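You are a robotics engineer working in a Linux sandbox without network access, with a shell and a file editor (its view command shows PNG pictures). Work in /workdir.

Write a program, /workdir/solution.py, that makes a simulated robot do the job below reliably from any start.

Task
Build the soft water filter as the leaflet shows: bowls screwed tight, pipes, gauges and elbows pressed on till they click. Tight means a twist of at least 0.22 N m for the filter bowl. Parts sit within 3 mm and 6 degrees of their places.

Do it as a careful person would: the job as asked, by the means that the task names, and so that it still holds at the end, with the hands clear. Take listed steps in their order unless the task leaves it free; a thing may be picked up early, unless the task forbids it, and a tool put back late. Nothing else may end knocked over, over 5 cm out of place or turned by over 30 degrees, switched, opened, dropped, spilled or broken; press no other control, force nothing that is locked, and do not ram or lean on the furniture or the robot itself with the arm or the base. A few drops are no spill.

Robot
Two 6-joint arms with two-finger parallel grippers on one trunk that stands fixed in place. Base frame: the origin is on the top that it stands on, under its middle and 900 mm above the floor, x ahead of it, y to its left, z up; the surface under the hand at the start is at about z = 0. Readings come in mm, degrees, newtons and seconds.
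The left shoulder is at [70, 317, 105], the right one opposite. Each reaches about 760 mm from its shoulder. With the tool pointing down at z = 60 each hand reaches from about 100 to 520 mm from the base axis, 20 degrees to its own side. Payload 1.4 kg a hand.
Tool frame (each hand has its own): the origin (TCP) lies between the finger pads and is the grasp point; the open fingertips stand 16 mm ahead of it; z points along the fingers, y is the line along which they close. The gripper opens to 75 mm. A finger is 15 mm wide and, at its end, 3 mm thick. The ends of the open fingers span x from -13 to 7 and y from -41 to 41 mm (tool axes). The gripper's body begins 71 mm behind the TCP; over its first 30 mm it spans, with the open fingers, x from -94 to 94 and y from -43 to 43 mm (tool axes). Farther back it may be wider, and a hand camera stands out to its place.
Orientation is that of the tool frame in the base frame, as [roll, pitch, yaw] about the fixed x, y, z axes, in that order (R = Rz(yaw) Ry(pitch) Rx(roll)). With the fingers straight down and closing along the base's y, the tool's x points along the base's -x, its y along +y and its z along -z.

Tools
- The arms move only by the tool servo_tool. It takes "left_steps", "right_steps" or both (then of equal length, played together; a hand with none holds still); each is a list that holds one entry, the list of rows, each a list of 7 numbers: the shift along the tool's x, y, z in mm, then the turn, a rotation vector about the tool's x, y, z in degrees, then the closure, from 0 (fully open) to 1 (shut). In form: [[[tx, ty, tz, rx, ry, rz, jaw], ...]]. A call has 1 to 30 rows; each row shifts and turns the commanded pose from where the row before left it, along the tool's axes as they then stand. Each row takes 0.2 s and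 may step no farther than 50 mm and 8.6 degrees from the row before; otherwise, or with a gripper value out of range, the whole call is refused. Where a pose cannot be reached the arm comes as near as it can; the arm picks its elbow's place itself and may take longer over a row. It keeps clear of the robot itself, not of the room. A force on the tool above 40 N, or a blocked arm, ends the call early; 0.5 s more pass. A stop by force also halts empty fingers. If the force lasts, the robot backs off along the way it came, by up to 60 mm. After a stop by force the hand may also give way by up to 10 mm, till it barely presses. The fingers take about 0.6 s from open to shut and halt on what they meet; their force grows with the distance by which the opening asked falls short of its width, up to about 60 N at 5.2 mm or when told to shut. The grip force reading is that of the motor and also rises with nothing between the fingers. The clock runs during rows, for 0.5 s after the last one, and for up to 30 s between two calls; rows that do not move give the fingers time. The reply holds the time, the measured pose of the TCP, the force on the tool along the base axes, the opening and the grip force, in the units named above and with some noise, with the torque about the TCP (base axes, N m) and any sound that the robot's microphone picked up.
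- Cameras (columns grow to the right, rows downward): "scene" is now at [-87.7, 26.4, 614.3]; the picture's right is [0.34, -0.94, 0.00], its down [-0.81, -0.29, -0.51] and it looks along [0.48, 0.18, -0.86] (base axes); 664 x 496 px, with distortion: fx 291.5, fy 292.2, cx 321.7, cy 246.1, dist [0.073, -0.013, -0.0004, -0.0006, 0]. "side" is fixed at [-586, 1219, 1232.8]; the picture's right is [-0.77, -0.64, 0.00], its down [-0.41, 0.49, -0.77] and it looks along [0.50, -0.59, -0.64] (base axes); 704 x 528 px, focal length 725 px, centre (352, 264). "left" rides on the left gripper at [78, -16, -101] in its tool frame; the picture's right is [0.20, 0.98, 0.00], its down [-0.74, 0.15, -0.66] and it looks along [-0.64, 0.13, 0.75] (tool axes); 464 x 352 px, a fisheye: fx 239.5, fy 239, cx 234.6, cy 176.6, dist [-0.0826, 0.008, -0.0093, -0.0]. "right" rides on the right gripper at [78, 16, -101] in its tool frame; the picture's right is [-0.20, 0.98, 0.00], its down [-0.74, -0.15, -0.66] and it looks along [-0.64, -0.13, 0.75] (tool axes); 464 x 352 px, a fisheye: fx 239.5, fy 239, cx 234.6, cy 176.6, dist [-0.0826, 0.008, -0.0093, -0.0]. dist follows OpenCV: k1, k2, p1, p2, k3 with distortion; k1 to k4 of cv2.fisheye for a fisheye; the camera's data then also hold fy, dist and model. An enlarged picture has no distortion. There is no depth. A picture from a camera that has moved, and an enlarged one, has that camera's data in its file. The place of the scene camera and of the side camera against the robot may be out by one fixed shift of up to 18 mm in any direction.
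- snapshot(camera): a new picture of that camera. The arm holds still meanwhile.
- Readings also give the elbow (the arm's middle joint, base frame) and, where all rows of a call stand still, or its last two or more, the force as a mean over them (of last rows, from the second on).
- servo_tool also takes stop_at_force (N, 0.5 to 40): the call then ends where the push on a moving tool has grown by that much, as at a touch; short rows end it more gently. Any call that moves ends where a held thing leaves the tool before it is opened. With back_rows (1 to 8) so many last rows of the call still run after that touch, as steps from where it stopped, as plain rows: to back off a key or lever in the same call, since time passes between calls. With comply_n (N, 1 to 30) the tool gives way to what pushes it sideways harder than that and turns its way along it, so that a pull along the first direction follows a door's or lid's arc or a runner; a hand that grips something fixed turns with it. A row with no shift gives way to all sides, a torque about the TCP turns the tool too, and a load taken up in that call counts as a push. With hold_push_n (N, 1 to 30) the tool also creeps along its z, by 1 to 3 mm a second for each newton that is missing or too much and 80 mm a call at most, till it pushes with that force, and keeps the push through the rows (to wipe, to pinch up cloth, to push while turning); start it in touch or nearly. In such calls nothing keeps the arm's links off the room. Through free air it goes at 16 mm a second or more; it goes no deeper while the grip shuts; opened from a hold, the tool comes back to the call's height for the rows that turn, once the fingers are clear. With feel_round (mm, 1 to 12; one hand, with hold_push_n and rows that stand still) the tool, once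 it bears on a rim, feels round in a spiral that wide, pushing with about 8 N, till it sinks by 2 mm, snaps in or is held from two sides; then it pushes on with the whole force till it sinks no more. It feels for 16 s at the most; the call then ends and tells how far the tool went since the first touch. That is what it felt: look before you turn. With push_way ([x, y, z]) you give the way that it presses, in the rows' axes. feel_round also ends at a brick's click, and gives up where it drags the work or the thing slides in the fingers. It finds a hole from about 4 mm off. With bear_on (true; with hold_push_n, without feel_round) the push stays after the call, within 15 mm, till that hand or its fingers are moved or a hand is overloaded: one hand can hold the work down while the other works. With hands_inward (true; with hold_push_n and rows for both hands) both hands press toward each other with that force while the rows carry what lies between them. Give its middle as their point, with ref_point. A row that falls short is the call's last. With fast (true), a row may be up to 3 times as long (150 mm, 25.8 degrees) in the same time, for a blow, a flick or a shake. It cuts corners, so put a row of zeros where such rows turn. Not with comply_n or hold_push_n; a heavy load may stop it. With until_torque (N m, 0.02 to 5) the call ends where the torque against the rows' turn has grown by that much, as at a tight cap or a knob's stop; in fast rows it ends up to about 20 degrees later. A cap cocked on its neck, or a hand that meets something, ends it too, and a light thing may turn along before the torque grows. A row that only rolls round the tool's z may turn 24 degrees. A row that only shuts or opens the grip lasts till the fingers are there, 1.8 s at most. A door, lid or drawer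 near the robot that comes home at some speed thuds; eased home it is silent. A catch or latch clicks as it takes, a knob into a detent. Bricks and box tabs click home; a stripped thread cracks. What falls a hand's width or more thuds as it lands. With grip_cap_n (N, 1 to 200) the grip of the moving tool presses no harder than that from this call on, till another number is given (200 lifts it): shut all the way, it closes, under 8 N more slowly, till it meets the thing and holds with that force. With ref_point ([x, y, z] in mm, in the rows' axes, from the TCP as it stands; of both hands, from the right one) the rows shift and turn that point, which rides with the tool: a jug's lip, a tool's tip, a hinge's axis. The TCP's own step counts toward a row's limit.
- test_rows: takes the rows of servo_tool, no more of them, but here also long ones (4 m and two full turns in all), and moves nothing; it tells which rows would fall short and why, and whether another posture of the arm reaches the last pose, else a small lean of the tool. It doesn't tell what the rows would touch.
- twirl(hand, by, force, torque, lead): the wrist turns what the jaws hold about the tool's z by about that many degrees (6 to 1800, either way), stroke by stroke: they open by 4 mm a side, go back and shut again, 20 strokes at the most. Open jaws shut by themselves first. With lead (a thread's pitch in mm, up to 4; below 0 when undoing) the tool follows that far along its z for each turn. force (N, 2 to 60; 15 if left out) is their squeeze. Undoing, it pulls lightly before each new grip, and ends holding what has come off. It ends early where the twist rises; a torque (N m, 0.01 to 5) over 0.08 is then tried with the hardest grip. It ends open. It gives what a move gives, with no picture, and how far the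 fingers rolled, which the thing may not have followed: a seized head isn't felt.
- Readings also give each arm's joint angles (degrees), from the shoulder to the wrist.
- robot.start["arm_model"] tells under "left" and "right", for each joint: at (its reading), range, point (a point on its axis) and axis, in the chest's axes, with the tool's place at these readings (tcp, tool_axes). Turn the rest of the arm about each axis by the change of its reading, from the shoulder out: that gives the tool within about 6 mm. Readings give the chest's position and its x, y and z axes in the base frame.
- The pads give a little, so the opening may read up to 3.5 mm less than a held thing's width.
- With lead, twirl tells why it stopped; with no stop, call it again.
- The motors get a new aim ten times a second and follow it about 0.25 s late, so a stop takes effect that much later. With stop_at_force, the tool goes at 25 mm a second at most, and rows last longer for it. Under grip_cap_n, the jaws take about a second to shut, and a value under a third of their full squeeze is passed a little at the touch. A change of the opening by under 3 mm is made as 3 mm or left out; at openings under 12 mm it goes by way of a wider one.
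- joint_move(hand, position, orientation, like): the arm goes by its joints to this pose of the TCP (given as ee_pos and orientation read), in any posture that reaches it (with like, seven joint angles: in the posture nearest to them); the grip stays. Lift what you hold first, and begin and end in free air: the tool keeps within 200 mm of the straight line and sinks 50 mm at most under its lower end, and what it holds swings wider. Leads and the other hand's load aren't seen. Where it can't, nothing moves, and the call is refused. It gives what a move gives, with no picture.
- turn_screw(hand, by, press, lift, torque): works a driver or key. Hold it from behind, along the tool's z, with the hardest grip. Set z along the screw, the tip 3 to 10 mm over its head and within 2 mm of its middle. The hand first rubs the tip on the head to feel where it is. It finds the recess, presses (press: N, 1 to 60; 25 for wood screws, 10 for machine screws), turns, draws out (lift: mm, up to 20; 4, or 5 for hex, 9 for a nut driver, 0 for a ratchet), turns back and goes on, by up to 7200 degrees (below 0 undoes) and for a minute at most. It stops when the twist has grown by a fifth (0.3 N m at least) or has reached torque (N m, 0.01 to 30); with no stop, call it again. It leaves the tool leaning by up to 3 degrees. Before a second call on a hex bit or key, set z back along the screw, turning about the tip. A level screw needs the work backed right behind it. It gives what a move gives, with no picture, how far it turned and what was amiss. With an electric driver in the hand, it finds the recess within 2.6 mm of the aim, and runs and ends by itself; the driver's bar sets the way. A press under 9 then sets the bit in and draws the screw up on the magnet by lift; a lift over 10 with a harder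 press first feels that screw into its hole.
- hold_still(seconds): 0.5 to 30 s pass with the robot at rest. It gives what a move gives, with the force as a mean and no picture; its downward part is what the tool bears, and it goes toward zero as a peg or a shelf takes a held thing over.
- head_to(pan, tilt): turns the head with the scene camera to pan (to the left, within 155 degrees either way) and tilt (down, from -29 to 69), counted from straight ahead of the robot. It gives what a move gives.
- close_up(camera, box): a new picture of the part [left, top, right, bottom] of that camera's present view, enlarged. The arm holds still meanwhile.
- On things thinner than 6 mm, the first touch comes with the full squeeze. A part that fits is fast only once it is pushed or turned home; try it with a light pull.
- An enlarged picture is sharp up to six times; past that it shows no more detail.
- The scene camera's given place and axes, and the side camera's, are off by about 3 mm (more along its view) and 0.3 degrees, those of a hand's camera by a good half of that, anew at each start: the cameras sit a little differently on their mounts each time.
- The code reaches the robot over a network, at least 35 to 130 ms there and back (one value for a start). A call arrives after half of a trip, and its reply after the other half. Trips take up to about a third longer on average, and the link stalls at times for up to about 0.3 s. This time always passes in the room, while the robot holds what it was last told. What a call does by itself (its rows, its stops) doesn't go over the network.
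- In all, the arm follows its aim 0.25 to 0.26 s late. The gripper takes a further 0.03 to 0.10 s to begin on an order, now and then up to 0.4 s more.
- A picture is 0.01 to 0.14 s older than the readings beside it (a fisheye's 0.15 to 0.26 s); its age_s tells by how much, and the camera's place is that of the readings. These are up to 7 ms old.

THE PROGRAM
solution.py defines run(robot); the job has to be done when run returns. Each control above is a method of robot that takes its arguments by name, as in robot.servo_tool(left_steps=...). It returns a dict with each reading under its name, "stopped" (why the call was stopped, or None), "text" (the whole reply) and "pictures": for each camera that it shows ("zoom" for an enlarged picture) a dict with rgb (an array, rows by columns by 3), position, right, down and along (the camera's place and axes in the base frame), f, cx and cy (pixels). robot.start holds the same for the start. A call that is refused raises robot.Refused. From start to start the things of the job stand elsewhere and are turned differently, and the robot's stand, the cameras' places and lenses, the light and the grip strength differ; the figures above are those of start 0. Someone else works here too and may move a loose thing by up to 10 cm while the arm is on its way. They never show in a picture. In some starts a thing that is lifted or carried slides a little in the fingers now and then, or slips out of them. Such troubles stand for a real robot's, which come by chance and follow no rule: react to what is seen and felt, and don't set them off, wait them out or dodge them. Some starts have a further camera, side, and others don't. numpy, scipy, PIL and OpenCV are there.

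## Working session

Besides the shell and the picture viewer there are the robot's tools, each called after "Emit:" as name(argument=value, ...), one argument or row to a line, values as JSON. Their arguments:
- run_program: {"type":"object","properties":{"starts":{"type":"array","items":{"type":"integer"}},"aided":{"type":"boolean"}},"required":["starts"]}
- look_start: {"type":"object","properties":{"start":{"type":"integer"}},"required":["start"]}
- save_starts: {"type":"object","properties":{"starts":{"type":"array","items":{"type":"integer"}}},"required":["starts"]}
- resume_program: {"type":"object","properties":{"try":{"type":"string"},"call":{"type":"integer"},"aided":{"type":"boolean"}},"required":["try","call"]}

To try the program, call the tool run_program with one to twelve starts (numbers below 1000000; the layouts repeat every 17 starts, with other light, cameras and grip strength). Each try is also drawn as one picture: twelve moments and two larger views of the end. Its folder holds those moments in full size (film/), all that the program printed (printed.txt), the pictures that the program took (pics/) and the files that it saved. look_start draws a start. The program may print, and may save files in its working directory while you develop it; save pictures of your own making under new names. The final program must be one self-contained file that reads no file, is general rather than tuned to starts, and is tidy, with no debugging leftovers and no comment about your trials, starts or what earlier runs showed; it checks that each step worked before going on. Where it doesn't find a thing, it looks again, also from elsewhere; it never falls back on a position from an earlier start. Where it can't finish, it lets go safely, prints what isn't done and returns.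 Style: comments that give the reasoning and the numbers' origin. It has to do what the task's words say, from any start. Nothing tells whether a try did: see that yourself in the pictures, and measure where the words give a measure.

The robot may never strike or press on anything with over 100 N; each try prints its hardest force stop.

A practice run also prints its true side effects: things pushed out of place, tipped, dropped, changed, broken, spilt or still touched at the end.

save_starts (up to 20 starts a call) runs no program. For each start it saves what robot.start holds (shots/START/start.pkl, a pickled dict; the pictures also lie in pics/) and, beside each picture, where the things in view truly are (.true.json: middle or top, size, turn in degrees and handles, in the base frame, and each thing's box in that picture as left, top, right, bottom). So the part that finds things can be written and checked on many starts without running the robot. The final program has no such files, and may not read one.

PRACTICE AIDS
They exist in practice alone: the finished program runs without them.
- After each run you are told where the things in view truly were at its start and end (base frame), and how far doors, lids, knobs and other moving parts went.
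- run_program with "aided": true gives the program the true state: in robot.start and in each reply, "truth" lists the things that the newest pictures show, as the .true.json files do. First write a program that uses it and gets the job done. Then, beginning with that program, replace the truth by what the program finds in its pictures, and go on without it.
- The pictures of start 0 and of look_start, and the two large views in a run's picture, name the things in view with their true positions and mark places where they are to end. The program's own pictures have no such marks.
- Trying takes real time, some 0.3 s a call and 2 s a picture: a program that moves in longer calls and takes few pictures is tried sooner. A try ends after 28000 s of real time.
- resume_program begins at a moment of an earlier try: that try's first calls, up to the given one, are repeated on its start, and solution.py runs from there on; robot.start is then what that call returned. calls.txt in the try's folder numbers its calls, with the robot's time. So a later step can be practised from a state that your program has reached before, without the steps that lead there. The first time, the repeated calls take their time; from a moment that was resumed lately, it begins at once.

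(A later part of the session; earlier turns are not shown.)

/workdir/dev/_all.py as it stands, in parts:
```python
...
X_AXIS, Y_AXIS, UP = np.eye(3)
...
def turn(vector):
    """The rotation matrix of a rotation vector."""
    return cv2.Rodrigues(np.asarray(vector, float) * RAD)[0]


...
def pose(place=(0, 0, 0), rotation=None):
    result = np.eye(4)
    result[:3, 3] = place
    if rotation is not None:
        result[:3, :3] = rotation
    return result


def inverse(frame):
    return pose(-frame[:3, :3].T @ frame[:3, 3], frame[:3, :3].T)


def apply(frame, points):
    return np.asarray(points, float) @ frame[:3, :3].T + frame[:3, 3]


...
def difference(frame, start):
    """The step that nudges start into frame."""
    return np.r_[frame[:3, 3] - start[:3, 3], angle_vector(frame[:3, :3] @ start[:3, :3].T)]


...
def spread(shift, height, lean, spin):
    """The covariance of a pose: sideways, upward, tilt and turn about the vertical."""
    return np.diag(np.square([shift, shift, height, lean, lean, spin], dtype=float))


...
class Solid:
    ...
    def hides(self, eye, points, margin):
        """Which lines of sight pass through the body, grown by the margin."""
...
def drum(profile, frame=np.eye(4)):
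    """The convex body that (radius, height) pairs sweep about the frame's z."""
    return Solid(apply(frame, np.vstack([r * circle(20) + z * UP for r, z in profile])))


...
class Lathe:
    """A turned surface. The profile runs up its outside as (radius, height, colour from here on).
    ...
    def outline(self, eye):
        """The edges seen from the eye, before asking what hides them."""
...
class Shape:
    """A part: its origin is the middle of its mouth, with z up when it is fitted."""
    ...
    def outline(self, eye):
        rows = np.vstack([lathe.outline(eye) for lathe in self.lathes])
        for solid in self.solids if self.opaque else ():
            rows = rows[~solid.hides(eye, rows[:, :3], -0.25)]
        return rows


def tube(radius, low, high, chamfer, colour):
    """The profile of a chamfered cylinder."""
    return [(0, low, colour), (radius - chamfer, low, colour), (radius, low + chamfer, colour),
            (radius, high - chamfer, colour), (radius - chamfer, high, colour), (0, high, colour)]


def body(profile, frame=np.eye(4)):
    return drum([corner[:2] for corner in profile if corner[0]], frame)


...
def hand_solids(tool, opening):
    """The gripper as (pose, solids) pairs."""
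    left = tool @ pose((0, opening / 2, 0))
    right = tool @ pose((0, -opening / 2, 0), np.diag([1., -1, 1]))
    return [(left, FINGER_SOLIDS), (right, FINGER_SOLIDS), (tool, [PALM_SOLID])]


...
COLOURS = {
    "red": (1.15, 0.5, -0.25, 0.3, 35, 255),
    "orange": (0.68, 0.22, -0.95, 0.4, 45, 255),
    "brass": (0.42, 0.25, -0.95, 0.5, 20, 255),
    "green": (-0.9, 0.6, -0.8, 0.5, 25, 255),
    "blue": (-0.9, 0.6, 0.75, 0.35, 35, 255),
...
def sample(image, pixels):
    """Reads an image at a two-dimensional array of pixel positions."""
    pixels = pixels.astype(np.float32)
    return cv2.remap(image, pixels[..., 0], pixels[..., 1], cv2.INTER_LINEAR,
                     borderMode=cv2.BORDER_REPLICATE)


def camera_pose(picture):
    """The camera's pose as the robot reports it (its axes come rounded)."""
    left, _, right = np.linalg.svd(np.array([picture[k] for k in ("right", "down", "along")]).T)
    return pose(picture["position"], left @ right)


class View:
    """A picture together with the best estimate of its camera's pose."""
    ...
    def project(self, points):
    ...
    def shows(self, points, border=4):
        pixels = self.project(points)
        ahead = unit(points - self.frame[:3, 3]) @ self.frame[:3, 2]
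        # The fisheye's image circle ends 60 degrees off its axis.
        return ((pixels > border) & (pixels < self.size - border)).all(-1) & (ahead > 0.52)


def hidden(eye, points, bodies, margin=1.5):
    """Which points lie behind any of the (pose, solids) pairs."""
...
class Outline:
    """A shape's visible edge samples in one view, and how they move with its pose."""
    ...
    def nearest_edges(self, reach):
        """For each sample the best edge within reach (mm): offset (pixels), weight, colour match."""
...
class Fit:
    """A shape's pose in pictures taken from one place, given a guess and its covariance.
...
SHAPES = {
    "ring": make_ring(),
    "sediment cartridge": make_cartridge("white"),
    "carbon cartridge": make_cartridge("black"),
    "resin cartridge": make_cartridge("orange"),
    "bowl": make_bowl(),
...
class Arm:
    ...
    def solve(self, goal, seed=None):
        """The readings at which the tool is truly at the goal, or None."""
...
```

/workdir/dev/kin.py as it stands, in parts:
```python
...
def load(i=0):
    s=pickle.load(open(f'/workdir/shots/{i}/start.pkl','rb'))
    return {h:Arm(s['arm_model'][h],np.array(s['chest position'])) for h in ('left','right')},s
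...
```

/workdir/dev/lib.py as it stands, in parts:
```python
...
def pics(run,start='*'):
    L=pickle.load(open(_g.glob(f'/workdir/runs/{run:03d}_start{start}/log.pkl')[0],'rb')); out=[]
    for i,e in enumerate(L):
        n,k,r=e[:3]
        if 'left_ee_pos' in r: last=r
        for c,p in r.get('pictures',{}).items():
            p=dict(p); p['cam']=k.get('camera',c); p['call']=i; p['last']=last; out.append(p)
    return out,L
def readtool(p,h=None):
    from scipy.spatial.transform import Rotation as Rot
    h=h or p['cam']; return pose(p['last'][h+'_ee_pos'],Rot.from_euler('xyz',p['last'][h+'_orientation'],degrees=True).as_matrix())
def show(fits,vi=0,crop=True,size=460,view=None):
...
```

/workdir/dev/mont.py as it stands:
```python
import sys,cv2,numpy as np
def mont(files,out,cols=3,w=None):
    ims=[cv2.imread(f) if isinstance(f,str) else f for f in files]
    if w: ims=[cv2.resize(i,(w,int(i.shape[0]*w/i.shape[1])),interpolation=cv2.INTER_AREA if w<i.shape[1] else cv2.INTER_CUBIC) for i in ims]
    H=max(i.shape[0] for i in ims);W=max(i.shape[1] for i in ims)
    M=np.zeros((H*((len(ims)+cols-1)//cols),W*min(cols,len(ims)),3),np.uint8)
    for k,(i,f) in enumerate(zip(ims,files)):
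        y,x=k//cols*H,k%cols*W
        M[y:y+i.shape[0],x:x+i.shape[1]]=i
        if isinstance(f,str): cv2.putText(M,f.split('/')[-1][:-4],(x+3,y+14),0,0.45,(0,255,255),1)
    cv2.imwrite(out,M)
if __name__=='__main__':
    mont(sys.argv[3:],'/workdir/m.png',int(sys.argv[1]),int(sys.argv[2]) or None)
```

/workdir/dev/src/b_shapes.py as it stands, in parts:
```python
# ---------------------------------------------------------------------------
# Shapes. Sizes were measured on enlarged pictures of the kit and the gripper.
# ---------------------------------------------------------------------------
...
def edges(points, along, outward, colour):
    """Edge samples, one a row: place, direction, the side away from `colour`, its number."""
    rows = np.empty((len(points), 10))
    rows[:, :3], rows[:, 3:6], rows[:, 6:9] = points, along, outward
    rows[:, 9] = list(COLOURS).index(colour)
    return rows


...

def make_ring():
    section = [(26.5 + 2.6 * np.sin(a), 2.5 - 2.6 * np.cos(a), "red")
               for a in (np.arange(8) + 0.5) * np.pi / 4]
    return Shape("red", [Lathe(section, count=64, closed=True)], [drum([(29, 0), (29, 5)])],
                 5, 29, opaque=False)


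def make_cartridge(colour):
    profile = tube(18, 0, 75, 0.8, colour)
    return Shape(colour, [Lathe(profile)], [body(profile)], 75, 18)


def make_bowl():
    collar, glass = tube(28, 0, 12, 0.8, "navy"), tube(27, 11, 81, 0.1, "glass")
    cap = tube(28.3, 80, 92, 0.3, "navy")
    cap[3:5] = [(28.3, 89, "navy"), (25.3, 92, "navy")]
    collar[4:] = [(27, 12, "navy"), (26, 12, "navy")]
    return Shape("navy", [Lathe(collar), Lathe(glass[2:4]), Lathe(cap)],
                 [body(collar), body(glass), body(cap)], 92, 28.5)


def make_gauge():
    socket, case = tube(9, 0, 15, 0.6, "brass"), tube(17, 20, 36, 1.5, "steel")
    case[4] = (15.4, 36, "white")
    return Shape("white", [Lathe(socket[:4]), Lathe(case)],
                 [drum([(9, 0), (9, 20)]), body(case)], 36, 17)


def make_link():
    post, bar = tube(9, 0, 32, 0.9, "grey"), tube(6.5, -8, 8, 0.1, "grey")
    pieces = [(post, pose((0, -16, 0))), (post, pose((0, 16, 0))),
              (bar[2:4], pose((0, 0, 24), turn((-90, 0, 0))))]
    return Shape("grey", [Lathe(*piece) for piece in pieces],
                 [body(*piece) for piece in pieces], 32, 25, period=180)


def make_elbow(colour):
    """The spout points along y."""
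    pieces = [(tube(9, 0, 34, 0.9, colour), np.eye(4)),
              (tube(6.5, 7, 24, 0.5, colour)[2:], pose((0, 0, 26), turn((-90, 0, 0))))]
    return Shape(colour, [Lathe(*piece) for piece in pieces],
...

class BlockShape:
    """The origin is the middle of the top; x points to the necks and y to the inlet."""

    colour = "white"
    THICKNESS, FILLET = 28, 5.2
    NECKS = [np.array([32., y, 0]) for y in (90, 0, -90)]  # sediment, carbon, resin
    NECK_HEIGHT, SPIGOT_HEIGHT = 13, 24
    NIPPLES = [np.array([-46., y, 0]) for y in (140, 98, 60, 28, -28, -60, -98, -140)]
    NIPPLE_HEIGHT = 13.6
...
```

View /workdir/m.png

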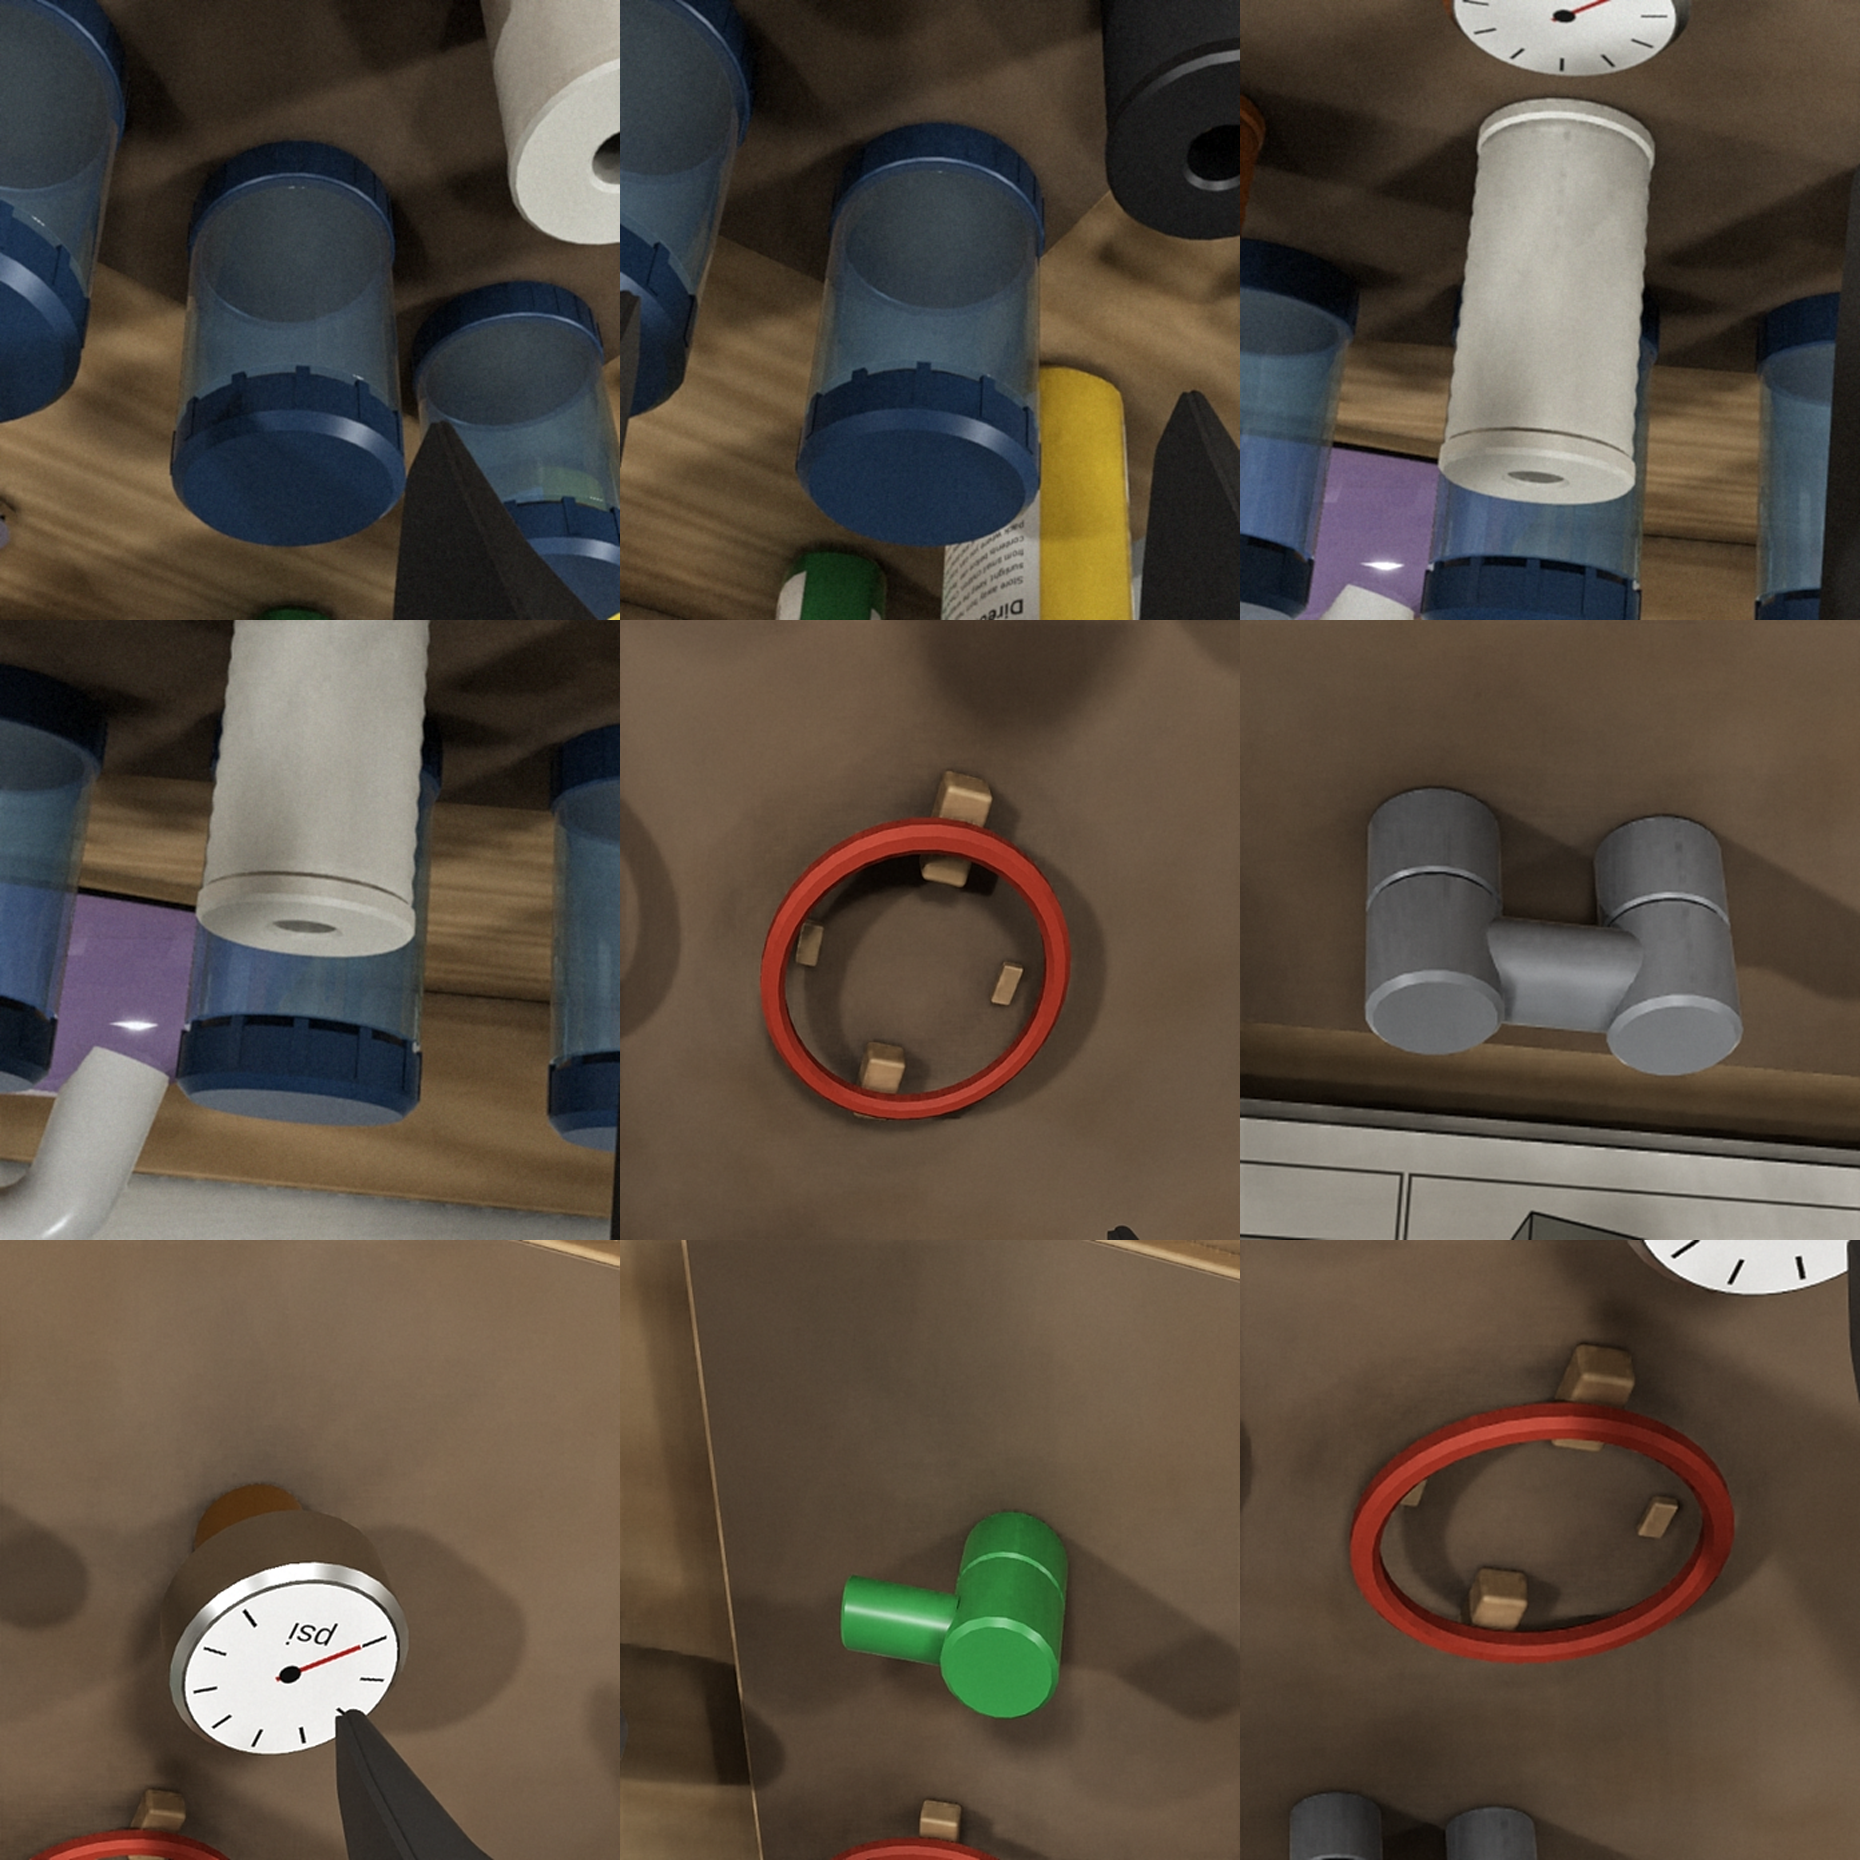

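```bash
cd /workdir/dev; cat > dims.py <<'E'
from lib import *
import lib
DATA=[]
for run,st in((8,3),(9,0),(9,1),(9,8),(9,13)):
    P,L=pics(run,st); Bf=[e[3]['Bf'] for e in L if 'Bf' in e[3]][0]
    for p in P:
        n=L[p['call']][3]
        if 'at' in n: DATA.append((st,p,n,Bf,apply(inverse(Bf),n['at'])+(335,180,37)))
KIND={(445,395):'bowl',(445,480):'bowl',(445,565):'bowl',(350,395):'resin cartridge',(350,480):'sediment cartridge',(350,565):'carbon cartridge',(250,402):'link pipe',(440,-150):'link pipe',(250,480):'gauge',(250,-160):'gauge',(250,555):'inlet elbow',(250,-235):'outlet elbow',(340,-155):'ring',(340,-240):'ring'}
def items(kind):
    out=[]
    for st,p,n,Bf,at in DATA:
        key=tuple(np.rint(at[:2]).astype(int)); k=KIND.get(key)
        if k is None or kind not in k: continue
        x,y=key; y={555:550,-235:-230}.get(y,y)
        g=Bf@pose((x-335,y-180,(16 if k=='ring' else 9)-37),turn((0,0,180*(k=='outlet elbow'))))
        v=View(p,n['cam']); 
        if v.shows(apply(g,[(0,0,10)]))[0]: out.append((k,v,g,hand_solids(n['tool'],75)))
    return out
def ring(k,ro=29,ri=24.9,c=1.1,h=5):
    s=[(ri+c,0),(ro-c,0),(ro,c),(ro,h-c),(ro-c,h),(ri+c,h),(ri,h-c),(ri,c)]
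    return Shape("red",[Lathe([(*q,'red') for q in s],count=64,closed=True)],[drum([(29,0),(29,5)])],5,29,opaque=False)
def cart(k,r=18,rb=17.3,t=4,c=.8,h=75):
    col={'s':'white','c':'black','r':'orange'}[k[0]]
    pr=[tube(r,0,t,c,col)[:5],tube(rb,t-.1,h-t+.1,.1,col)[2:4],tube(r,h-t,h,c,col)]
    return Shape(col,[Lathe(p) for p in pr],[body(p) for p in pr],75,18)
def bowl(k,r1=28,h1=12,rg=27.3,r2=28,h2=80,c=3,h=92,c1=.8):
    collar=tube(r1,0,h1,c1,'navy'); collar[4:]=[(r1-c1,h1,'navy'),(r1-c1-.5,h1,'navy')]
    glass=tube(rg,h1,h2,.1,'glass'); cap=[(0,h2,'navy'),(r2,h2,'navy'),(r2,h-c,'navy'),(r2-c,h,'navy'),(0,h,'navy')]
    return Shape('navy',[Lathe(collar),Lathe(glass[2:4]),Lathe(cap)],[body(collar),body(glass),body(cap)],92,28.5)
def gauge(k,rs=9,r=17,lo=20,h=36,c=1.6,rd=14.8,c0=1.5):
    socket=tube(rs,0,15,.6,'brass'); case=[(0,lo,'steel'),(r-c0,lo,'steel'),(r,lo+c0,'steel'),(r,h-c,'steel'),(r-c,h,'steel'),(rd,h,'white'),(0,h,'white')]
    return Shape('white',[Lathe(socket[:4]),Lathe(case)],[drum([(9,0),(9,20)]),body(case)],36,17)
def link(k,r=9,h=32,c=.9,rb=6.5,zb=24,d=16):
    post,bar=tube(r,0,h,c,'grey'),tube(rb,-8,8,.1,'grey')
    pieces=[(post,pose((0,-d,0))),(post,pose((0,d,0))),(bar[2:4],pose((0,0,zb),turn((-90,0,0))))]
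    return Shape('grey',[Lathe(*p) for p in pieces],[body(*p) for p in pieces],32,25,period=180)
def elbow(k,r=9,h=34,c=.9,rs=6,zs=25,l=24):
    col='blue' if k[0]=='i' else 'green'
    pieces=[(tube(r,0,h,c,col),np.eye(4)),(tube(rs,7,l,.5,col)[2:],pose((0,0,zs),turn((-90,0,0))))]
    return Shape(col,[Lathe(*p) for p in pieces],[body(*p) for p in pieces],34,24,period=360)
import inspect
def refine(kind,mk,sig={},its=4):
    I=items(kind); d0={k:v.default for k,v in list(inspect.signature(mk).parameters.items())[1:]}; d=dict(d0); names=list(d)
    cov=spread(1.5,.7,.3,2); F=[Fit([v],mk(k,**d),g,cov,b) for k,v,g,b in I]
    for it in range(its):
        H=np.diag([1/sig.get(n,1.)**2 for n in names]); r=H@np.array([d0[n]-d[n] for n in names]); SH={}
        for (k,v,g,b),f in zip(I,F):
            if f.support<.3: continue
            if k not in SH: SH[k]=[mk(k,**d)]+[mk(k,**{**d,n:d[n]+.002}) for n in names]
            eye=apply(inverse(f.frame),v.frame[:3,3]); raw=[np.vstack([l.outline(eye) for l in s.lathes]) for s in SH[k]]
            if len({len(x) for x in raw})>1: continue
            keep=~hidden(v.frame[:3,3],apply(f.frame,raw[0][:,:3]),b)&v.shows(apply(f.frame,raw[0][:,:3]))
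            if SH[k][0].opaque:
                for s in SH[k][0].solids: keep&=~s.hides(eye,raw[0][:,:3],-.25)
            o=Outline(v,f.frame,raw[0][keep]); off,w,_=o.nearest_edges(1.)
            J=np.array([((v.project(apply(f.frame,x[keep,:3]))-o.pixels)*o.normals).sum(1)/.002 for x in raw[1:]]).T
            M=np.einsum('ni,nij->nj',o.normals,o.motion); w=w/(1+(off/o.scale/.4)**2)**2*min(1,40/len(w))/(.3**2+(.1*o.scale)**2)
            Pi=np.linalg.inv(cov); A=M.T*w@M+Pi; B=M.T*w@J; ra=M.T*w@off-Pi@difference(f.frame,g)
            H+=J.T*w@J-B.T@np.linalg.solve(A,B); r+=J.T*w@off-B.T@np.linalg.solve(A,ra)
        st=np.linalg.solve(H,r); d={n:d[n]+s for n,s in zip(names,st)}
        F=[Fit([v],mk(k,**d),g,cov,b) for k,v,g,b in I]
    print(kind,len(I),{n:'%.2f+-%.2f'%(d[n],s) for n,s in zip(names,np.sqrt(np.diag(np.linalg.inv(H))))},'support',np.mean([f.support for f in F]).round(2))
    D=np.array([difference(f.frame,i[2]) for f,i in zip(F,I)]); print('  mean',D.mean(0),'sd',D.std(0))
    return F
if __name__=='__main__':
    ims=[]
    for kind,mk,sig in(('ring',ring,dict(ro=.1,h=.3)),('cartridge',cart,dict(r=.1,h=.3)),('bowl',bowl,dict(h=.3)),('gauge',gauge,dict(r=.1,h=.3)),('link',link,dict(d=.05)),('elbow',elbow,dict(h=.3))):
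        F=refine(kind,mk,sig,3); ims+=[show(F[i]) for i in(1,len(F)-2)]
    mont(ims,'../m.png',4)
E
time python3 dims.py
```

```text
ring 15 {'ro': '28.80+-0.03', 'ri': '24.51+-0.03', 'c': '1.08+-0.10', 'h': '4.70+-0.18'} support 0.89
  mean [-0.5 -0.1 -0.1 -0.1 -0.1 -0. ] sd [0.2 0.5 0.2 0.1 0.2 0. ]
cartridge 20 {'r': '18.37+-0.02', 'rb': '17.89+-0.02', 't': '4.65+-0.11', 'c': '0.89+-0.08', 'h': '75.41+-0.12'} support 0.67
  mean [-1.4  0.7  0.8  0.1 -0.1  0. ] sd [0.8 0.7 0.8 0.2 0.2 0. ]
bowl 20 {'r1': '28.24+-0.04', 'h1': '10.98+-0.49', 'rg': '27.47+-0.04', 'r2': '27.96+-0.04', 'h2': '79.41+-0.17', 'c': '3.98+-0.12', 'h': '92.45+-0.17', 'c1': '0.31+-0.24'} support 0.75
  mean [-0.4  1.5  0.1  0.3  0.1  0. ] sd [0.6 0.7 1.1 0.1 0.1 0. ]
gauge 15 {'rs': '8.87+-0.03', 'r': '16.77+-0.02', 'lo': '20.46+-0.48', 'h': '35.99+-0.29', 'c': '1.71+-0.29', 'rd': '14.80+-1.00', 'c0': '1.05+-0.49'} support 0.91
  mean [-1.2  0.1  0.9  0.1 -0.1 -0. ] sd [0.7 0.7 0.6 0.2 0.1 0. ]
link 15 {'r': '8.93+-0.01', 'h': '32.03+-0.19', 'c': '0.86+-0.11', 'rb': '6.50+-0.02', 'zb': '23.86+-0.10', 'd': '15.92+-0.02'} support 0.92
  mean [-0.7  0.5 -0.3  0.1 -0.1 -0.1] sd [0.5 0.8 0.4 0.1 0.  0.1]
elbow 15 {'r': '8.91+-0.01', 'h': '34.61+-0.19', 'c': '1.30+-0.12', 'rs': '5.42+-0.01', 'zs': '25.56+-0.12', 'l': '23.83+-0.05'} support 0.97
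  mean [-0.8  0.1 -0.   0.   0.   0.1] sd [0.6 0.5 0.8 0.1 0.2 0.1]
real	0m52.331s
user	1m25.221s
sys	0m3.766s
```

View /workdir/m.png

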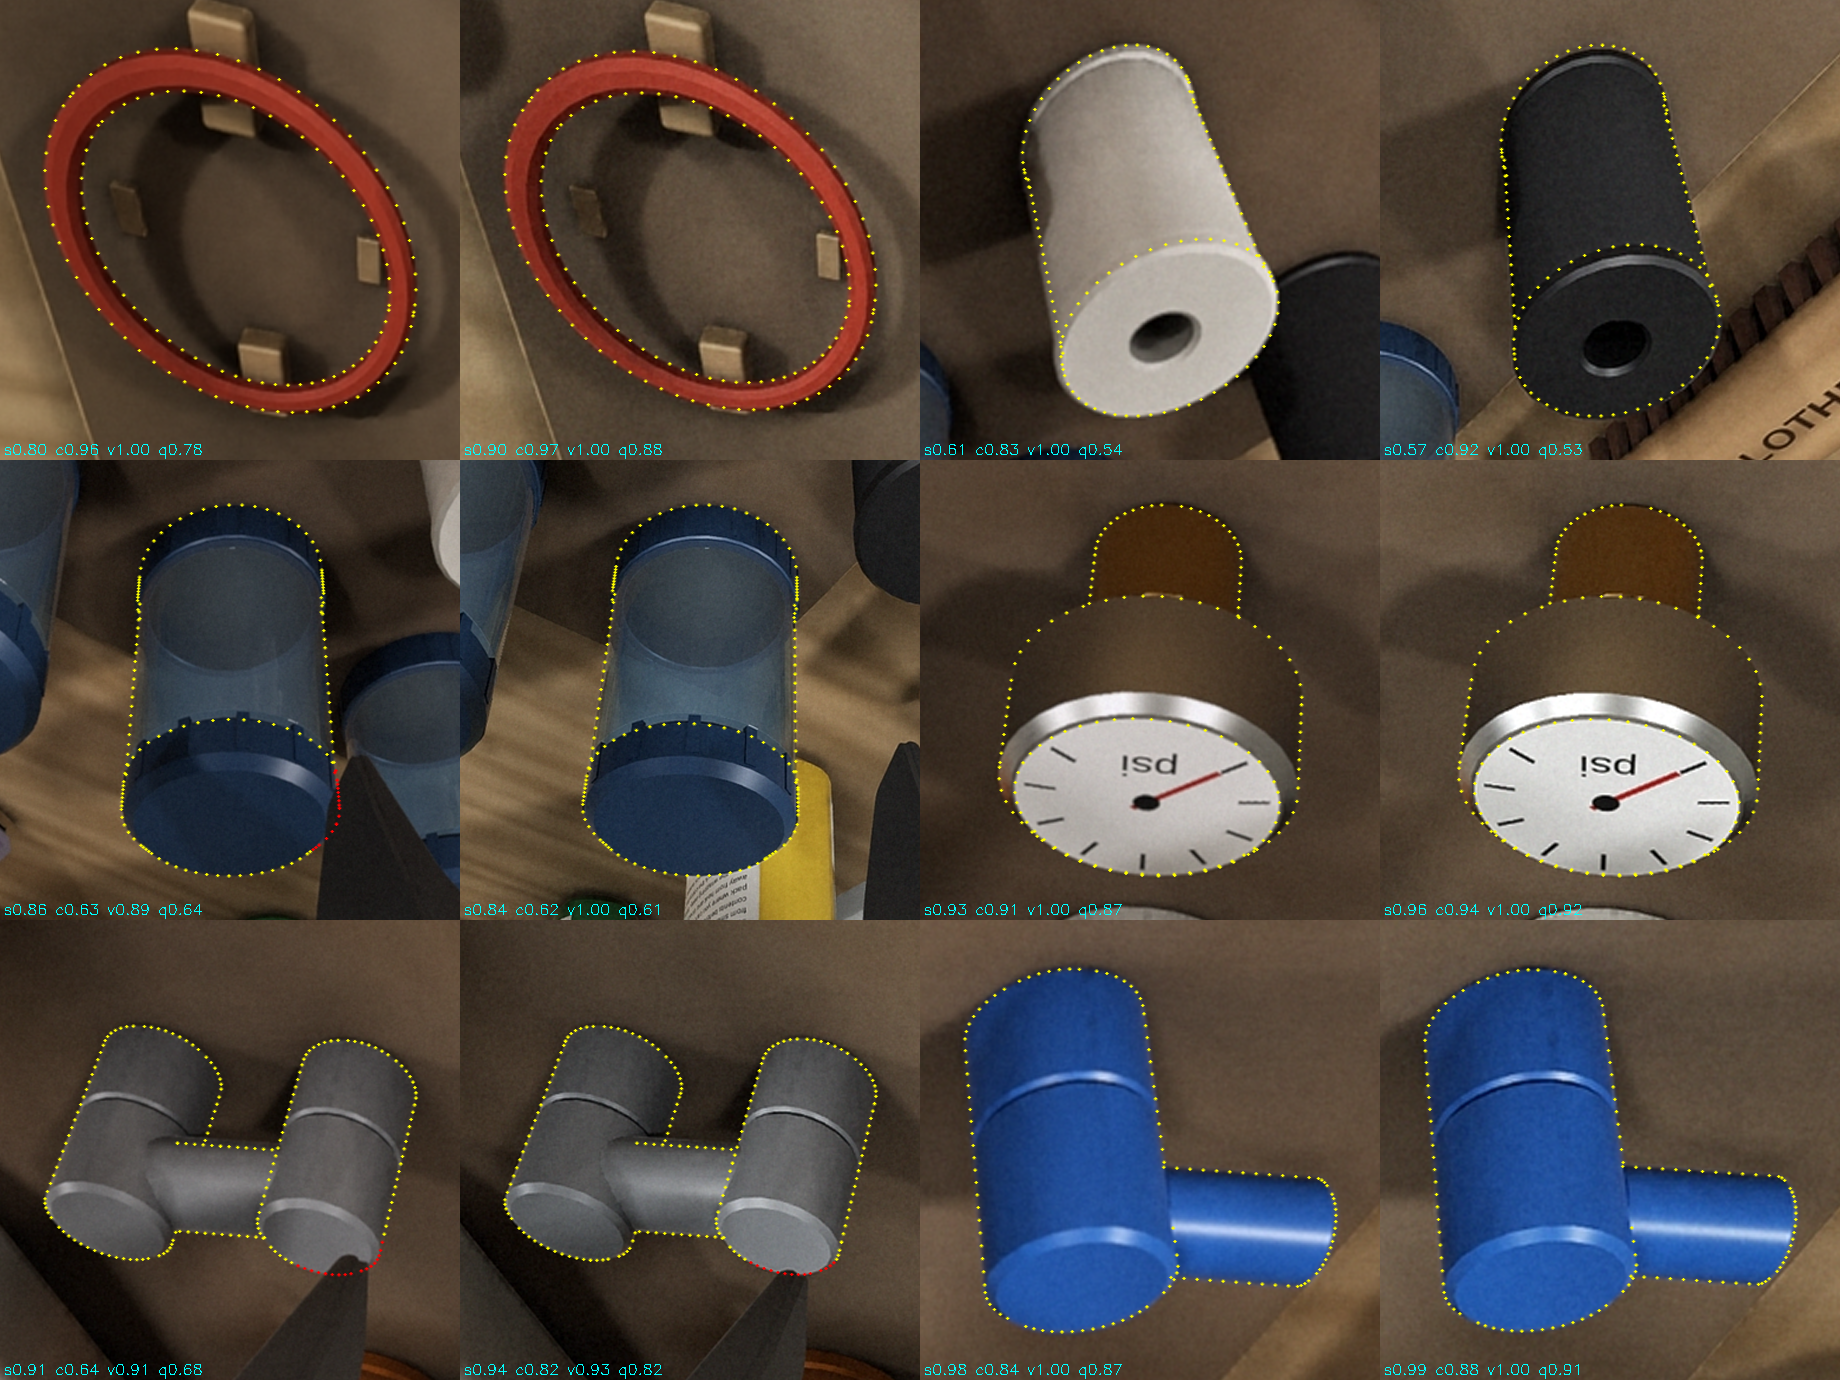

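```bash
cd /workdir/dev; python3 - <<'E'
import re
s=open('src/b_shapes.py').read()
a=s.index('def make_ring():'); b=s.index('class BlockShape:')
s=s[:a]+'''def make_ring():
    section = [(25.6, 0), (27.8, 0), (28.9, 1.1), (28.9, 3.9), (27.8, 5), (25.6, 5), (24.5, 3.9), (24.5, 1.1)]
    lathe = Lathe([(*corner, "red") for corner in section], count=64, closed=True)
    return Shape("red", [lathe], [drum([(29, 0), (29, 5)])], 5, 29, opaque=False)


def make_cartridge(colour):
    foot, side, head = tube(18.4, 0, 5, 0.8, colour), tube(17.9, 5, 70, 0, colour), tube(18.4, 70, 75, 0.8, colour)
    return Shape(colour, [Lathe(foot[:4]), Lathe(side[2:4]), Lathe(head[2:])],
                 [body(tube(18, 0, 75, 0.8, colour))], 75, 18.5)


def make_bowl():
    collar = [(0, 0, "navy"), (27.9, 0, "navy"), (28.3, 0.4, "navy"), (28.3, 11.5, "navy")]
    glass = [(27.5, 11.5, "glass"), (27.5, 79, "glass")]
    cap = [(0, 79.2, "navy"), (28, 79.2, "navy"), (28, 88, "navy"), (24, 92, "navy"), (0, 92, "navy")]
    return Shape("navy", [Lathe(collar), Lathe(glass), Lathe(cap)],
                 [body(collar), body(glass), body(cap)], 92, 28.5)


def make_gauge():
    socket, case = tube(8.9, 0, 16, 0.6, "brass"), tube(16.9, 20, 36, 1.5, "steel")
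    case.insert(5, (14.85, 36, "white"))
    return Shape("white", [Lathe(socket[:4]), Lathe(case)],
                 [drum([(9, 0), (9, 20)]), body(case)], 36, 17)


def make_link():
    post, bar = tube(8.95, 0, 32, 0.9, "grey"), tube(6.5, -8, 8, 0, "grey")
    pieces = [(post, pose((0, -16, 0))), (post, pose((0, 16, 0))),
              (bar[2:4], pose((0, 0, 24), turn((-90, 0, 0))))]
    return Shape("grey", [Lathe(*piece) for piece in pieces],
                 [body(*piece) for piece in pieces], 32, 25, period=180)


def make_elbow(colour):
    """The spout points along y."""
    pieces = [(tube(8.95, 0, 34, 1, colour), np.eye(4)),
              (tube(5.45, 7, 24, 0.5, colour)[2:], pose((0, 0, 25), turn((-90, 0, 0))))]
    return Shape(colour, [Lathe(*piece) for piece in pieces],
                 [body(*piece) for piece in pieces], 34, 24, period=360)


'''+s[b:]
open('src/b_shapes.py','w').write(s)
E
cat > t3.py <<'E'
from dims import *
COL={}
for kind in SHAPES:
    I=items(kind); F=[Fit([v],SHAPES[k],g,spread(3,3,2,3),b) for k,v,g,b in I]
    D=np.array([difference(f.frame,i[2]) for f,i in zip(F,I) if f.support>.4]); print(kind,len(D),'mean',D.mean(0),'sd',D.std(0),'own sd',np.mean([np.sqrt(np.diag(f.covariance)) for f in F],0),'sup %.2f col %.2f'%(np.mean([f.support for f in F]),np.mean([f.colour for f in F])))
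    for f in F:
        if f.support<.4: continue
        o=f.lines[0]; rgb=sample(o.view.image,(o.pixels-2.5*o.normals)[:,None])[:,0]
        for c in np.unique(o.colours): COL.setdefault((kind,list(COLOURS)[c]),[]).append((rgb[o.colours==c],f.residual[o.colours==c]))
np.set_printoptions(precision=2)
for k,v in COL.items():
    x=np.vstack([a for a,b in v]); l=np.log(x+8); r=np.concatenate([b for a,b in v])
    print(k,'R/G',np.percentile(l[:,0]-l[:,1],[5,50,95]),'B/G',np.percentile(l[:,2]-l[:,1],[5,50,95]),'lev',np.percentile(x.mean(1),[5,50,95]).round(),'res %.2f'%np.nanmedian(r))
E
python3 t3.py
```

```text
ring 15 mean [-0.1 -0.1 -0.8 -0.2 -0.3  0. ] sd [0.3 0.5 0.3 0.3 0.1 0. ] own sd [0.2 0.1 0.3 0.3 0.3 3. ] sup 0.85 col 0.96
sediment cartridge 10 mean [-1.6  0.1  2.   0.8 -0.2  0. ] sd [0.6 0.7 1.8 0.9 0.5 0. ] own sd [0.3 0.1 0.2 0.2 0.4 3. ] sup 0.80 col 0.82
carbon cartridge 5 mean [-1.7 -0.2  4.8  1.6 -0.8 -0. ] sd [0.8 0.6 1.3 0.2 0.1 0. ] own sd [0.1 0.1 0.3 0.2 0.2 3. ] sup 0.91 col 0.89
resin cartridge 5 mean [-1.2  1.   3.3  0.7 -0.9  0. ] sd [0.3 0.6 0.6 0.1 0.  0. ] own sd [0.1 0.1 0.3 0.1 0.1 3. ] sup 0.88 col 0.89
bowl 20 mean [-0.4  1.5  0.4  0.5  0.3 -0. ] sd [1.  0.6 1.5 0.3 0.4 0. ] own sd [0.3 0.1 0.2 0.1 0.2 3. ] sup 0.78 col 0.55
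link pipe 15 mean [-0.5  0.5 -0.6  0.2  0.3  0. ] sd [0.5 0.8 0.4 0.4 0.2 0.3] own sd [0.2 0.1 0.2 0.2 0.4 0.2] sup 0.91 col 0.62
gauge 15 mean [-0.7  0.2  0.2  0.2  0.   0. ] sd [0.7 0.6 0.8 0.3 0.2 0. ] own sd [0.2 0.2 0.2 0.2 0.2 3. ] sup 0.90 col 0.91
inlet elbow 10 mean [-1.   0.1  0.6  0.   0.5 -0.5] sd [0.6 0.4 0.7 0.3 0.6 0.1] own sd [0.2 0.2 0.2 0.3 0.4 0.3] sup 0.97 col 0.80
outlet elbow 5 mean [-0.1  0.2 -1.3 -0.1 -0.2  0.8] sd [0.5 0.5 0.6 0.  0.1 0. ] own sd [0.2 0.1 0.3 0.2 0.3 0.3] sup 0.97 col 0.96
('ring', 'red') R/G [0.92 1.   1.12] B/G [-0.42 -0.34 -0.27] lev [30. 56. 81.] res -0.04
('sediment cartridge', 'white') R/G [0.   0.04 0.12] B/G [-0.17 -0.08 -0.03] lev [ 56. 148. 214.] res 0.04
('carbon cartridge', 'black') R/G [0.01 0.06 0.13] B/G [-0.16 -0.06  0.01] lev [ 8. 27. 44.] res 0.03
('resin cartridge', 'orange') R/G [0.47 0.54 0.59] B/G [-0.96 -0.78 -0.67] lev [ 75. 102. 121.] res 0.01
('bowl', 'navy') R/G [-0.39 -0.19  0.06] B/G [-0.08  0.23  0.36] lev [ 12.  39. 128.] res -0.00
('bowl', 'glass') R/G [-0.09  0.08  0.15] B/G [-0.27 -0.11  0.15] lev [ 37.  62. 126.] res -0.00
('link pipe', 'grey') R/G [-0.02  0.03  0.1 ] B/G [-0.11 -0.04  0.01] lev [ 40.  74. 122.] res 0.01
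('gauge', 'brass') R/G [0.21 0.39 0.48] B/G [-0.79 -0.61 -0.29] lev [37. 46. 60.] res 0.02
('gauge', 'white') R/G [-0.01  0.01  0.06] B/G [-0.06 -0.03 -0.  ] lev [165. 219. 243.] res 0.05
('gauge', 'steel') R/G [0.01 0.19 0.26] B/G [-0.35 -0.24 -0.03] lev [ 40.  63. 178.] res -0.07
('inlet elbow', 'blue') R/G [-0.72 -0.5  -0.25] B/G [0.4  0.53 0.63] lev [ 48.  80. 122.] res -0.01
('outlet elbow', 'green') R/G [-0.85 -0.7  -0.4 ] B/G [-0.78 -0.68 -0.58] lev [51. 66. 97.] res -0.00
```

```bash
cd /workdir/dev; python3 - <<'E'
import json
T=json.load(open('/workdir/shots/3/pics/000_scene.true.json')) if False else None
import glob
f=glob.glob('/workdir/shots/3/**/*scene*.true.json',recursive=True)[0]
d=json.load(open(f)); d=d if isinstance(d,list) else d.get('things',d)
for t in d: print({k:v for k,v in t.items() if k!='box'})
E
cat > t4.py <<'E'
from dims import *
def cart(k,r=18.5,rb=18,c=.8,h=76):
    col={'s':'white','c':'black','r':'orange'}[k[0]]
    foot, side, head = tube(r, 0, 5, c, col), tube(rb, 5, 70, 0, col), tube(r, 70, h, c, col)
    return Shape(col, [Lathe(foot[:4]), Lathe(side[2:4]), Lathe(head[2:])],[body(tube(18, 0, 75, 0.8, col))], 75, 18.5)
ims=[]
for k in('sediment','carbon','resin'):
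    F=refine(k,cart,{},4); ims+=[show(F[i],size=600) for i in(0,len(F)-1)]
mont(ims,'../m.png',3)
E
python3 t4.py
```

```text
{'name': 'filter block', 'centre': [335.0, 180.0, 35.0], 'size': [320.0, 140.0, 52.0], 'yaw': -90.0, 'tilt': 0, 'foot_top_z': [9.0, 61.0]}
{'name': 'sealing ring', 'centre': [340.0, -155.0, 19.0], 'size': [58.0, 58.0, 5.0], 'yaw': -90.0, 'tilt': 0, 'foot_top_z': [16.0, 21.0]}
{'name': 'sediment cartridge', 'centre': [350.0, 480.0, 47.0], 'size': [38.0, 36.0, 75.0], 'yaw': -90.0, 'tilt': 0, 'foot_top_z': [9.0, 84.0]}
{'name': 'sealing ring', 'centre': [340.0, -240.0, 19.0], 'size': [58.0, 58.0, 5.0], 'yaw': -90.0, 'tilt': 0, 'foot_top_z': [16.0, 21.0]}
{'name': 'carbon cartridge', 'centre': [350.0, 565.0, 47.0], 'size': [38.0, 36.0, 75.0], 'yaw': -90.0, 'tilt': 0, 'foot_top_z': [9.0, 84.0]}
{'name': 'sealing ring', 'centre': [440.0, -240.0, 19.0], 'size': [58.0, 58.0, 5.0], 'yaw': -90.0, 'tilt': 0, 'foot_top_z': [16.0, 21.0]}
{'name': 'resin cartridge', 'centre': [350.0, 395.0, 47.0], 'size': [38.0, 36.0, 75.0], 'yaw': -90.0, 'tilt': 0, 'foot_top_z': [9.0, 84.0]}
{'name': 'filter bowl', 'centre': [445.0, 395.0, 55.0], 'size': [57.0, 57.0, 92.0], 'yaw': -90.0, 'tilt': 0, 'foot_top_z': [9.0, 101.0]}
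{'name': 'filter bowl', 'centre': [445.0, 480.0, 55.0], 'size': [57.0, 57.0, 92.0], 'yaw': -90.0, 'tilt': 0, 'foot_top_z': [9.0, 101.0]}
{'name': 'filter bowl', 'centre': [445.0, 565.0, 55.0], 'size': [57.0, 57.0, 92.0], 'yaw': -90.0, 'tilt': 0, 'foot_top_z': [9.0, 101.0]}
{'name': 'inlet elbow', 'centre': [250.0, 558.0, 26.0], 'size': [33.0, 18.0, 34.0], 'yaw': -90.0, 'tilt': 0, 'foot_top_z': [9.0, 43.0]}
{'name': 'outlet elbow', 'centre': [250.0, -238.0, 26.0], 'size': [33.0, 18.0, 34.0], 'yaw': -90.0, 'tilt': 0, 'foot_top_z': [9.0, 43.0]}
{'name': 'pressure gauge', 'centre': [250.0, 480.0, 27.0], 'size': [34.0, 34.0, 36.0], 'yaw': -90.0, 'tilt': 0, 'foot_top_z': [9.0, 45.0]}
{'name': 'link pipe', 'centre': [250.0, 402.0, 25.0], 'size': [50.0, 18.0, 32.0], 'yaw': -90.0, 'tilt': 0, 'foot_top_z': [9.0, 41.0]}
{'name': 'pressure gauge', 'centre': [250.0, -160.0, 27.0], 'size': [34.0, 34.0, 36.0], 'yaw': -90.0, 'tilt': 0, 'foot_top_z': [9.0, 45.0]}
{'name': 'link pipe', 'centre': [440.0, -150.0, 25.0], 'size': [50.0, 18.0, 32.0], 'yaw': -90.0, 'tilt': 0, 'foot_top_z': [9.0, 41.0]}
sediment 10 {'r': '18.94+-0.03', 'rb': '18.35+-0.02', 'c': '0.95+-0.10', 'h': '74.81+-0.13'} support 0.95
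  mean [-0.3  1.1  0.   0.2 -0.  -0. ] sd [0.6 0.8 0.4 0.1 0.1 0. ]
carbon 5 {'r': '18.50+-1.00', 'rb': '18.00+-1.00', 'c': '0.80+-1.00', 'h': '76.00+-1.00'} support 0.67
  mean [-0.8  1.2  0.5  0.1  0.   0. ] sd [0.9 0.8 0.5 0.1 0.1 0.1]
resin 5 {'r': '18.76+-0.07', 'rb': '18.46+-0.06', 'c': '2.15+-0.54', 'h': '75.29+-0.84'} support 0.89
  mean [-0.4  1.3 -0.1  0.  -0.1 -0. ] sd [0.3 0.6 0.2 0.1 0.2 0. ]
```

```bash
cd /workdir/dev; python3 - <<'E'
s=open('src/b_shapes.py').read()
a=s.index('def make_cartridge'); b=s.index('def make_bowl')
s=s[:a]+'''def make_cartridge(colour):
    foot, head = tube(18.95, 0, 5, 1, colour), tube(18.95, 70, 75, 1, colour)
    side = [(18.4, 5, colour), (18.4, 70, colour)]
    return Shape(colour, [Lathe(foot[:4]), Lathe(side), Lathe(head[2:])],
                 [body(tube(18.5, 0, 75, 0.8, colour))], 75, 19)


'''+s[b:]
open('src/b_shapes.py','w').write(s)
E
cat > t5.py <<'E'
from lib import *
class Tips:
    def __init__(s,a=-3.5,b=1.,c=3.,d=.2,zt=16,a2=0.,c2=0.):
        rows=[]
        for side in(-1,1):
            z=np.arange(-8,14.5,1.5); m=np.array([1,side,1]); e=16-z
            rows.append(edges(np.c_[a-b*e+a2*e*e/100,37.5+0*z,z]*m,(b,0,1),np.array([-1,0,b]),'black'))
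            rows.append(edges(np.c_[7.5+0*z,37.5+c+d*e+c2*e*e/100,z]*m,m*(0,-d,1),m*(0,1,d),'black'))
            rows.append(edges(np.array([[5,38.3,zt],[5,39,zt],[5,39.7,zt]])*m,Y_AXIS,UP,'black'))
        s.rows=np.vstack(rows)
    def outline(s,eye): return s.rows
I=[]
for st in range(17):
    S=pickle.load(open(f'/workdir/shots/{st}/start.pkl','rb'))
    for h in('left','right'):
        p=dict(S['pictures'][h]); p['last']=S
        I.append((st,h,View(p,inverse(readtool(p,h))@camera_pose(p))))
import inspect
d0={k:v.default for k,v in list(inspect.signature(Tips.__init__).parameters.items())[1:]}; d=dict(d0); names=list(d)
cov=spread(2,2.5,.05,.05); g=np.eye(4)
for it in range(6):
    F=[Fit([v],Tips(**d),g,cov) for _,_,v in I]
    H=np.diag([1/dict(b=.2,d=.1).get(n,2.)**2 for n in names]); r=H@np.array([d0[n]-d[n] for n in names])
    raw=[Tips(**d).rows]+[Tips(**{**d,n:d[n]+.002}).rows for n in names]
    for (_,_,v),f in zip(I,F):
        if f.support<.4: continue
        o=Outline(v,f.frame,raw[0]); off,w,_=o.nearest_edges(1.5)
        J=np.array([((v.project(apply(f.frame,x[:,:3]))-o.pixels)*o.normals).sum(1)/.002 for x in raw[1:]]).T
        M=np.einsum('ni,nij->nj',o.normals,o.motion); w=w/(1+(off/o.scale/.8)**2)**2*min(1,40/len(w))/(.3**2+(.1*o.scale)**2)
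        Pi=np.linalg.inv(cov); A=M.T*w@M+Pi; B=M.T*w@J; ra=M.T*w@off-Pi@difference(f.frame,g)
        H+=J.T*w@J-B.T@np.linalg.solve(A,B); r+=J.T*w@off-B.T@np.linalg.solve(A,ra)
    d={n:d[n]+s for n,s in zip(names,np.linalg.solve(H,r))}
print({n:round(x,2) for n,x in d.items()})
D=np.array([f.frame[:3,3] for f in F]); ok=np.array([f.support>.6 for f in F]); print(ok.sum(),D[ok].mean(0),D[ok].std(0)); print(np.c_[D,[f.support for f in F]].T)
mont([show(F[i],size=460) for i in range(8)],'../m.png',4)
E
python3 t5.py
```

```text
{'a': np.float64(-2.9), 'b': np.float64(1.06), 'c': np.float64(2.38), 'd': np.float64(0.19), 'zt': np.float64(11.4), 'a2': np.float64(0.91), 'c2': np.float64(-0.04)}
34 [-1.  -0.8 -0.3] [1.5 1.  1.8]
[[-0.5 -0.3 -4.5 -3.2 -1.6  2.1 -0.3 -0.5 -1.9 -1.4  0.2  1.1  0.9 -0.4 -4.5 -2.1 -0.6 -1.7 -1.8 -1.5  0.1 -2.7 -1.  -1.5 -2.5 -0.1 -2.  -2.2  0.5 -1.1 -0.6 -0.   0.4  0.6]
 [-2.5 -0.9 -0.8 -1.  -1.6 -0.5 -0.4  0.3 -1.4  0.8  0.1 -1.3 -1.3 -0.9 -0.2  0.3 -0.3 -1.  -1.1 -0.4 -2.5  1.2 -0.7 -2.5  0.4 -1.8 -1.6 -2.  -2.1 -2.3 -0.3 -0.6  0.8  1. ]
 [-1.2 -0.6  2.3  0.1 -0.9 -0.2  0.2  0.5  2.4  0.9 -0.5 -4.5 -3.  -1.   3.3 -1.   0.9 -1.9  1.  -1.6 -1.5  2.  -0.5  1.7  2.8  2.  -0.2 -0.2 -0.8  0.2 -2.3 -1.9 -2.8 -3.1]
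 [ 0.9  0.9  0.9  0.8  0.9  0.7  0.9  0.8  0.9  0.9  0.8  0.8  0.7  0.9  0.8  0.8  0.8  0.9  0.8  0.9  0.9  0.9  0.9  0.8  0.9  0.9  0.9  0.9  0.8  0.8  0.8  0.8  0.9  0.9]]
```

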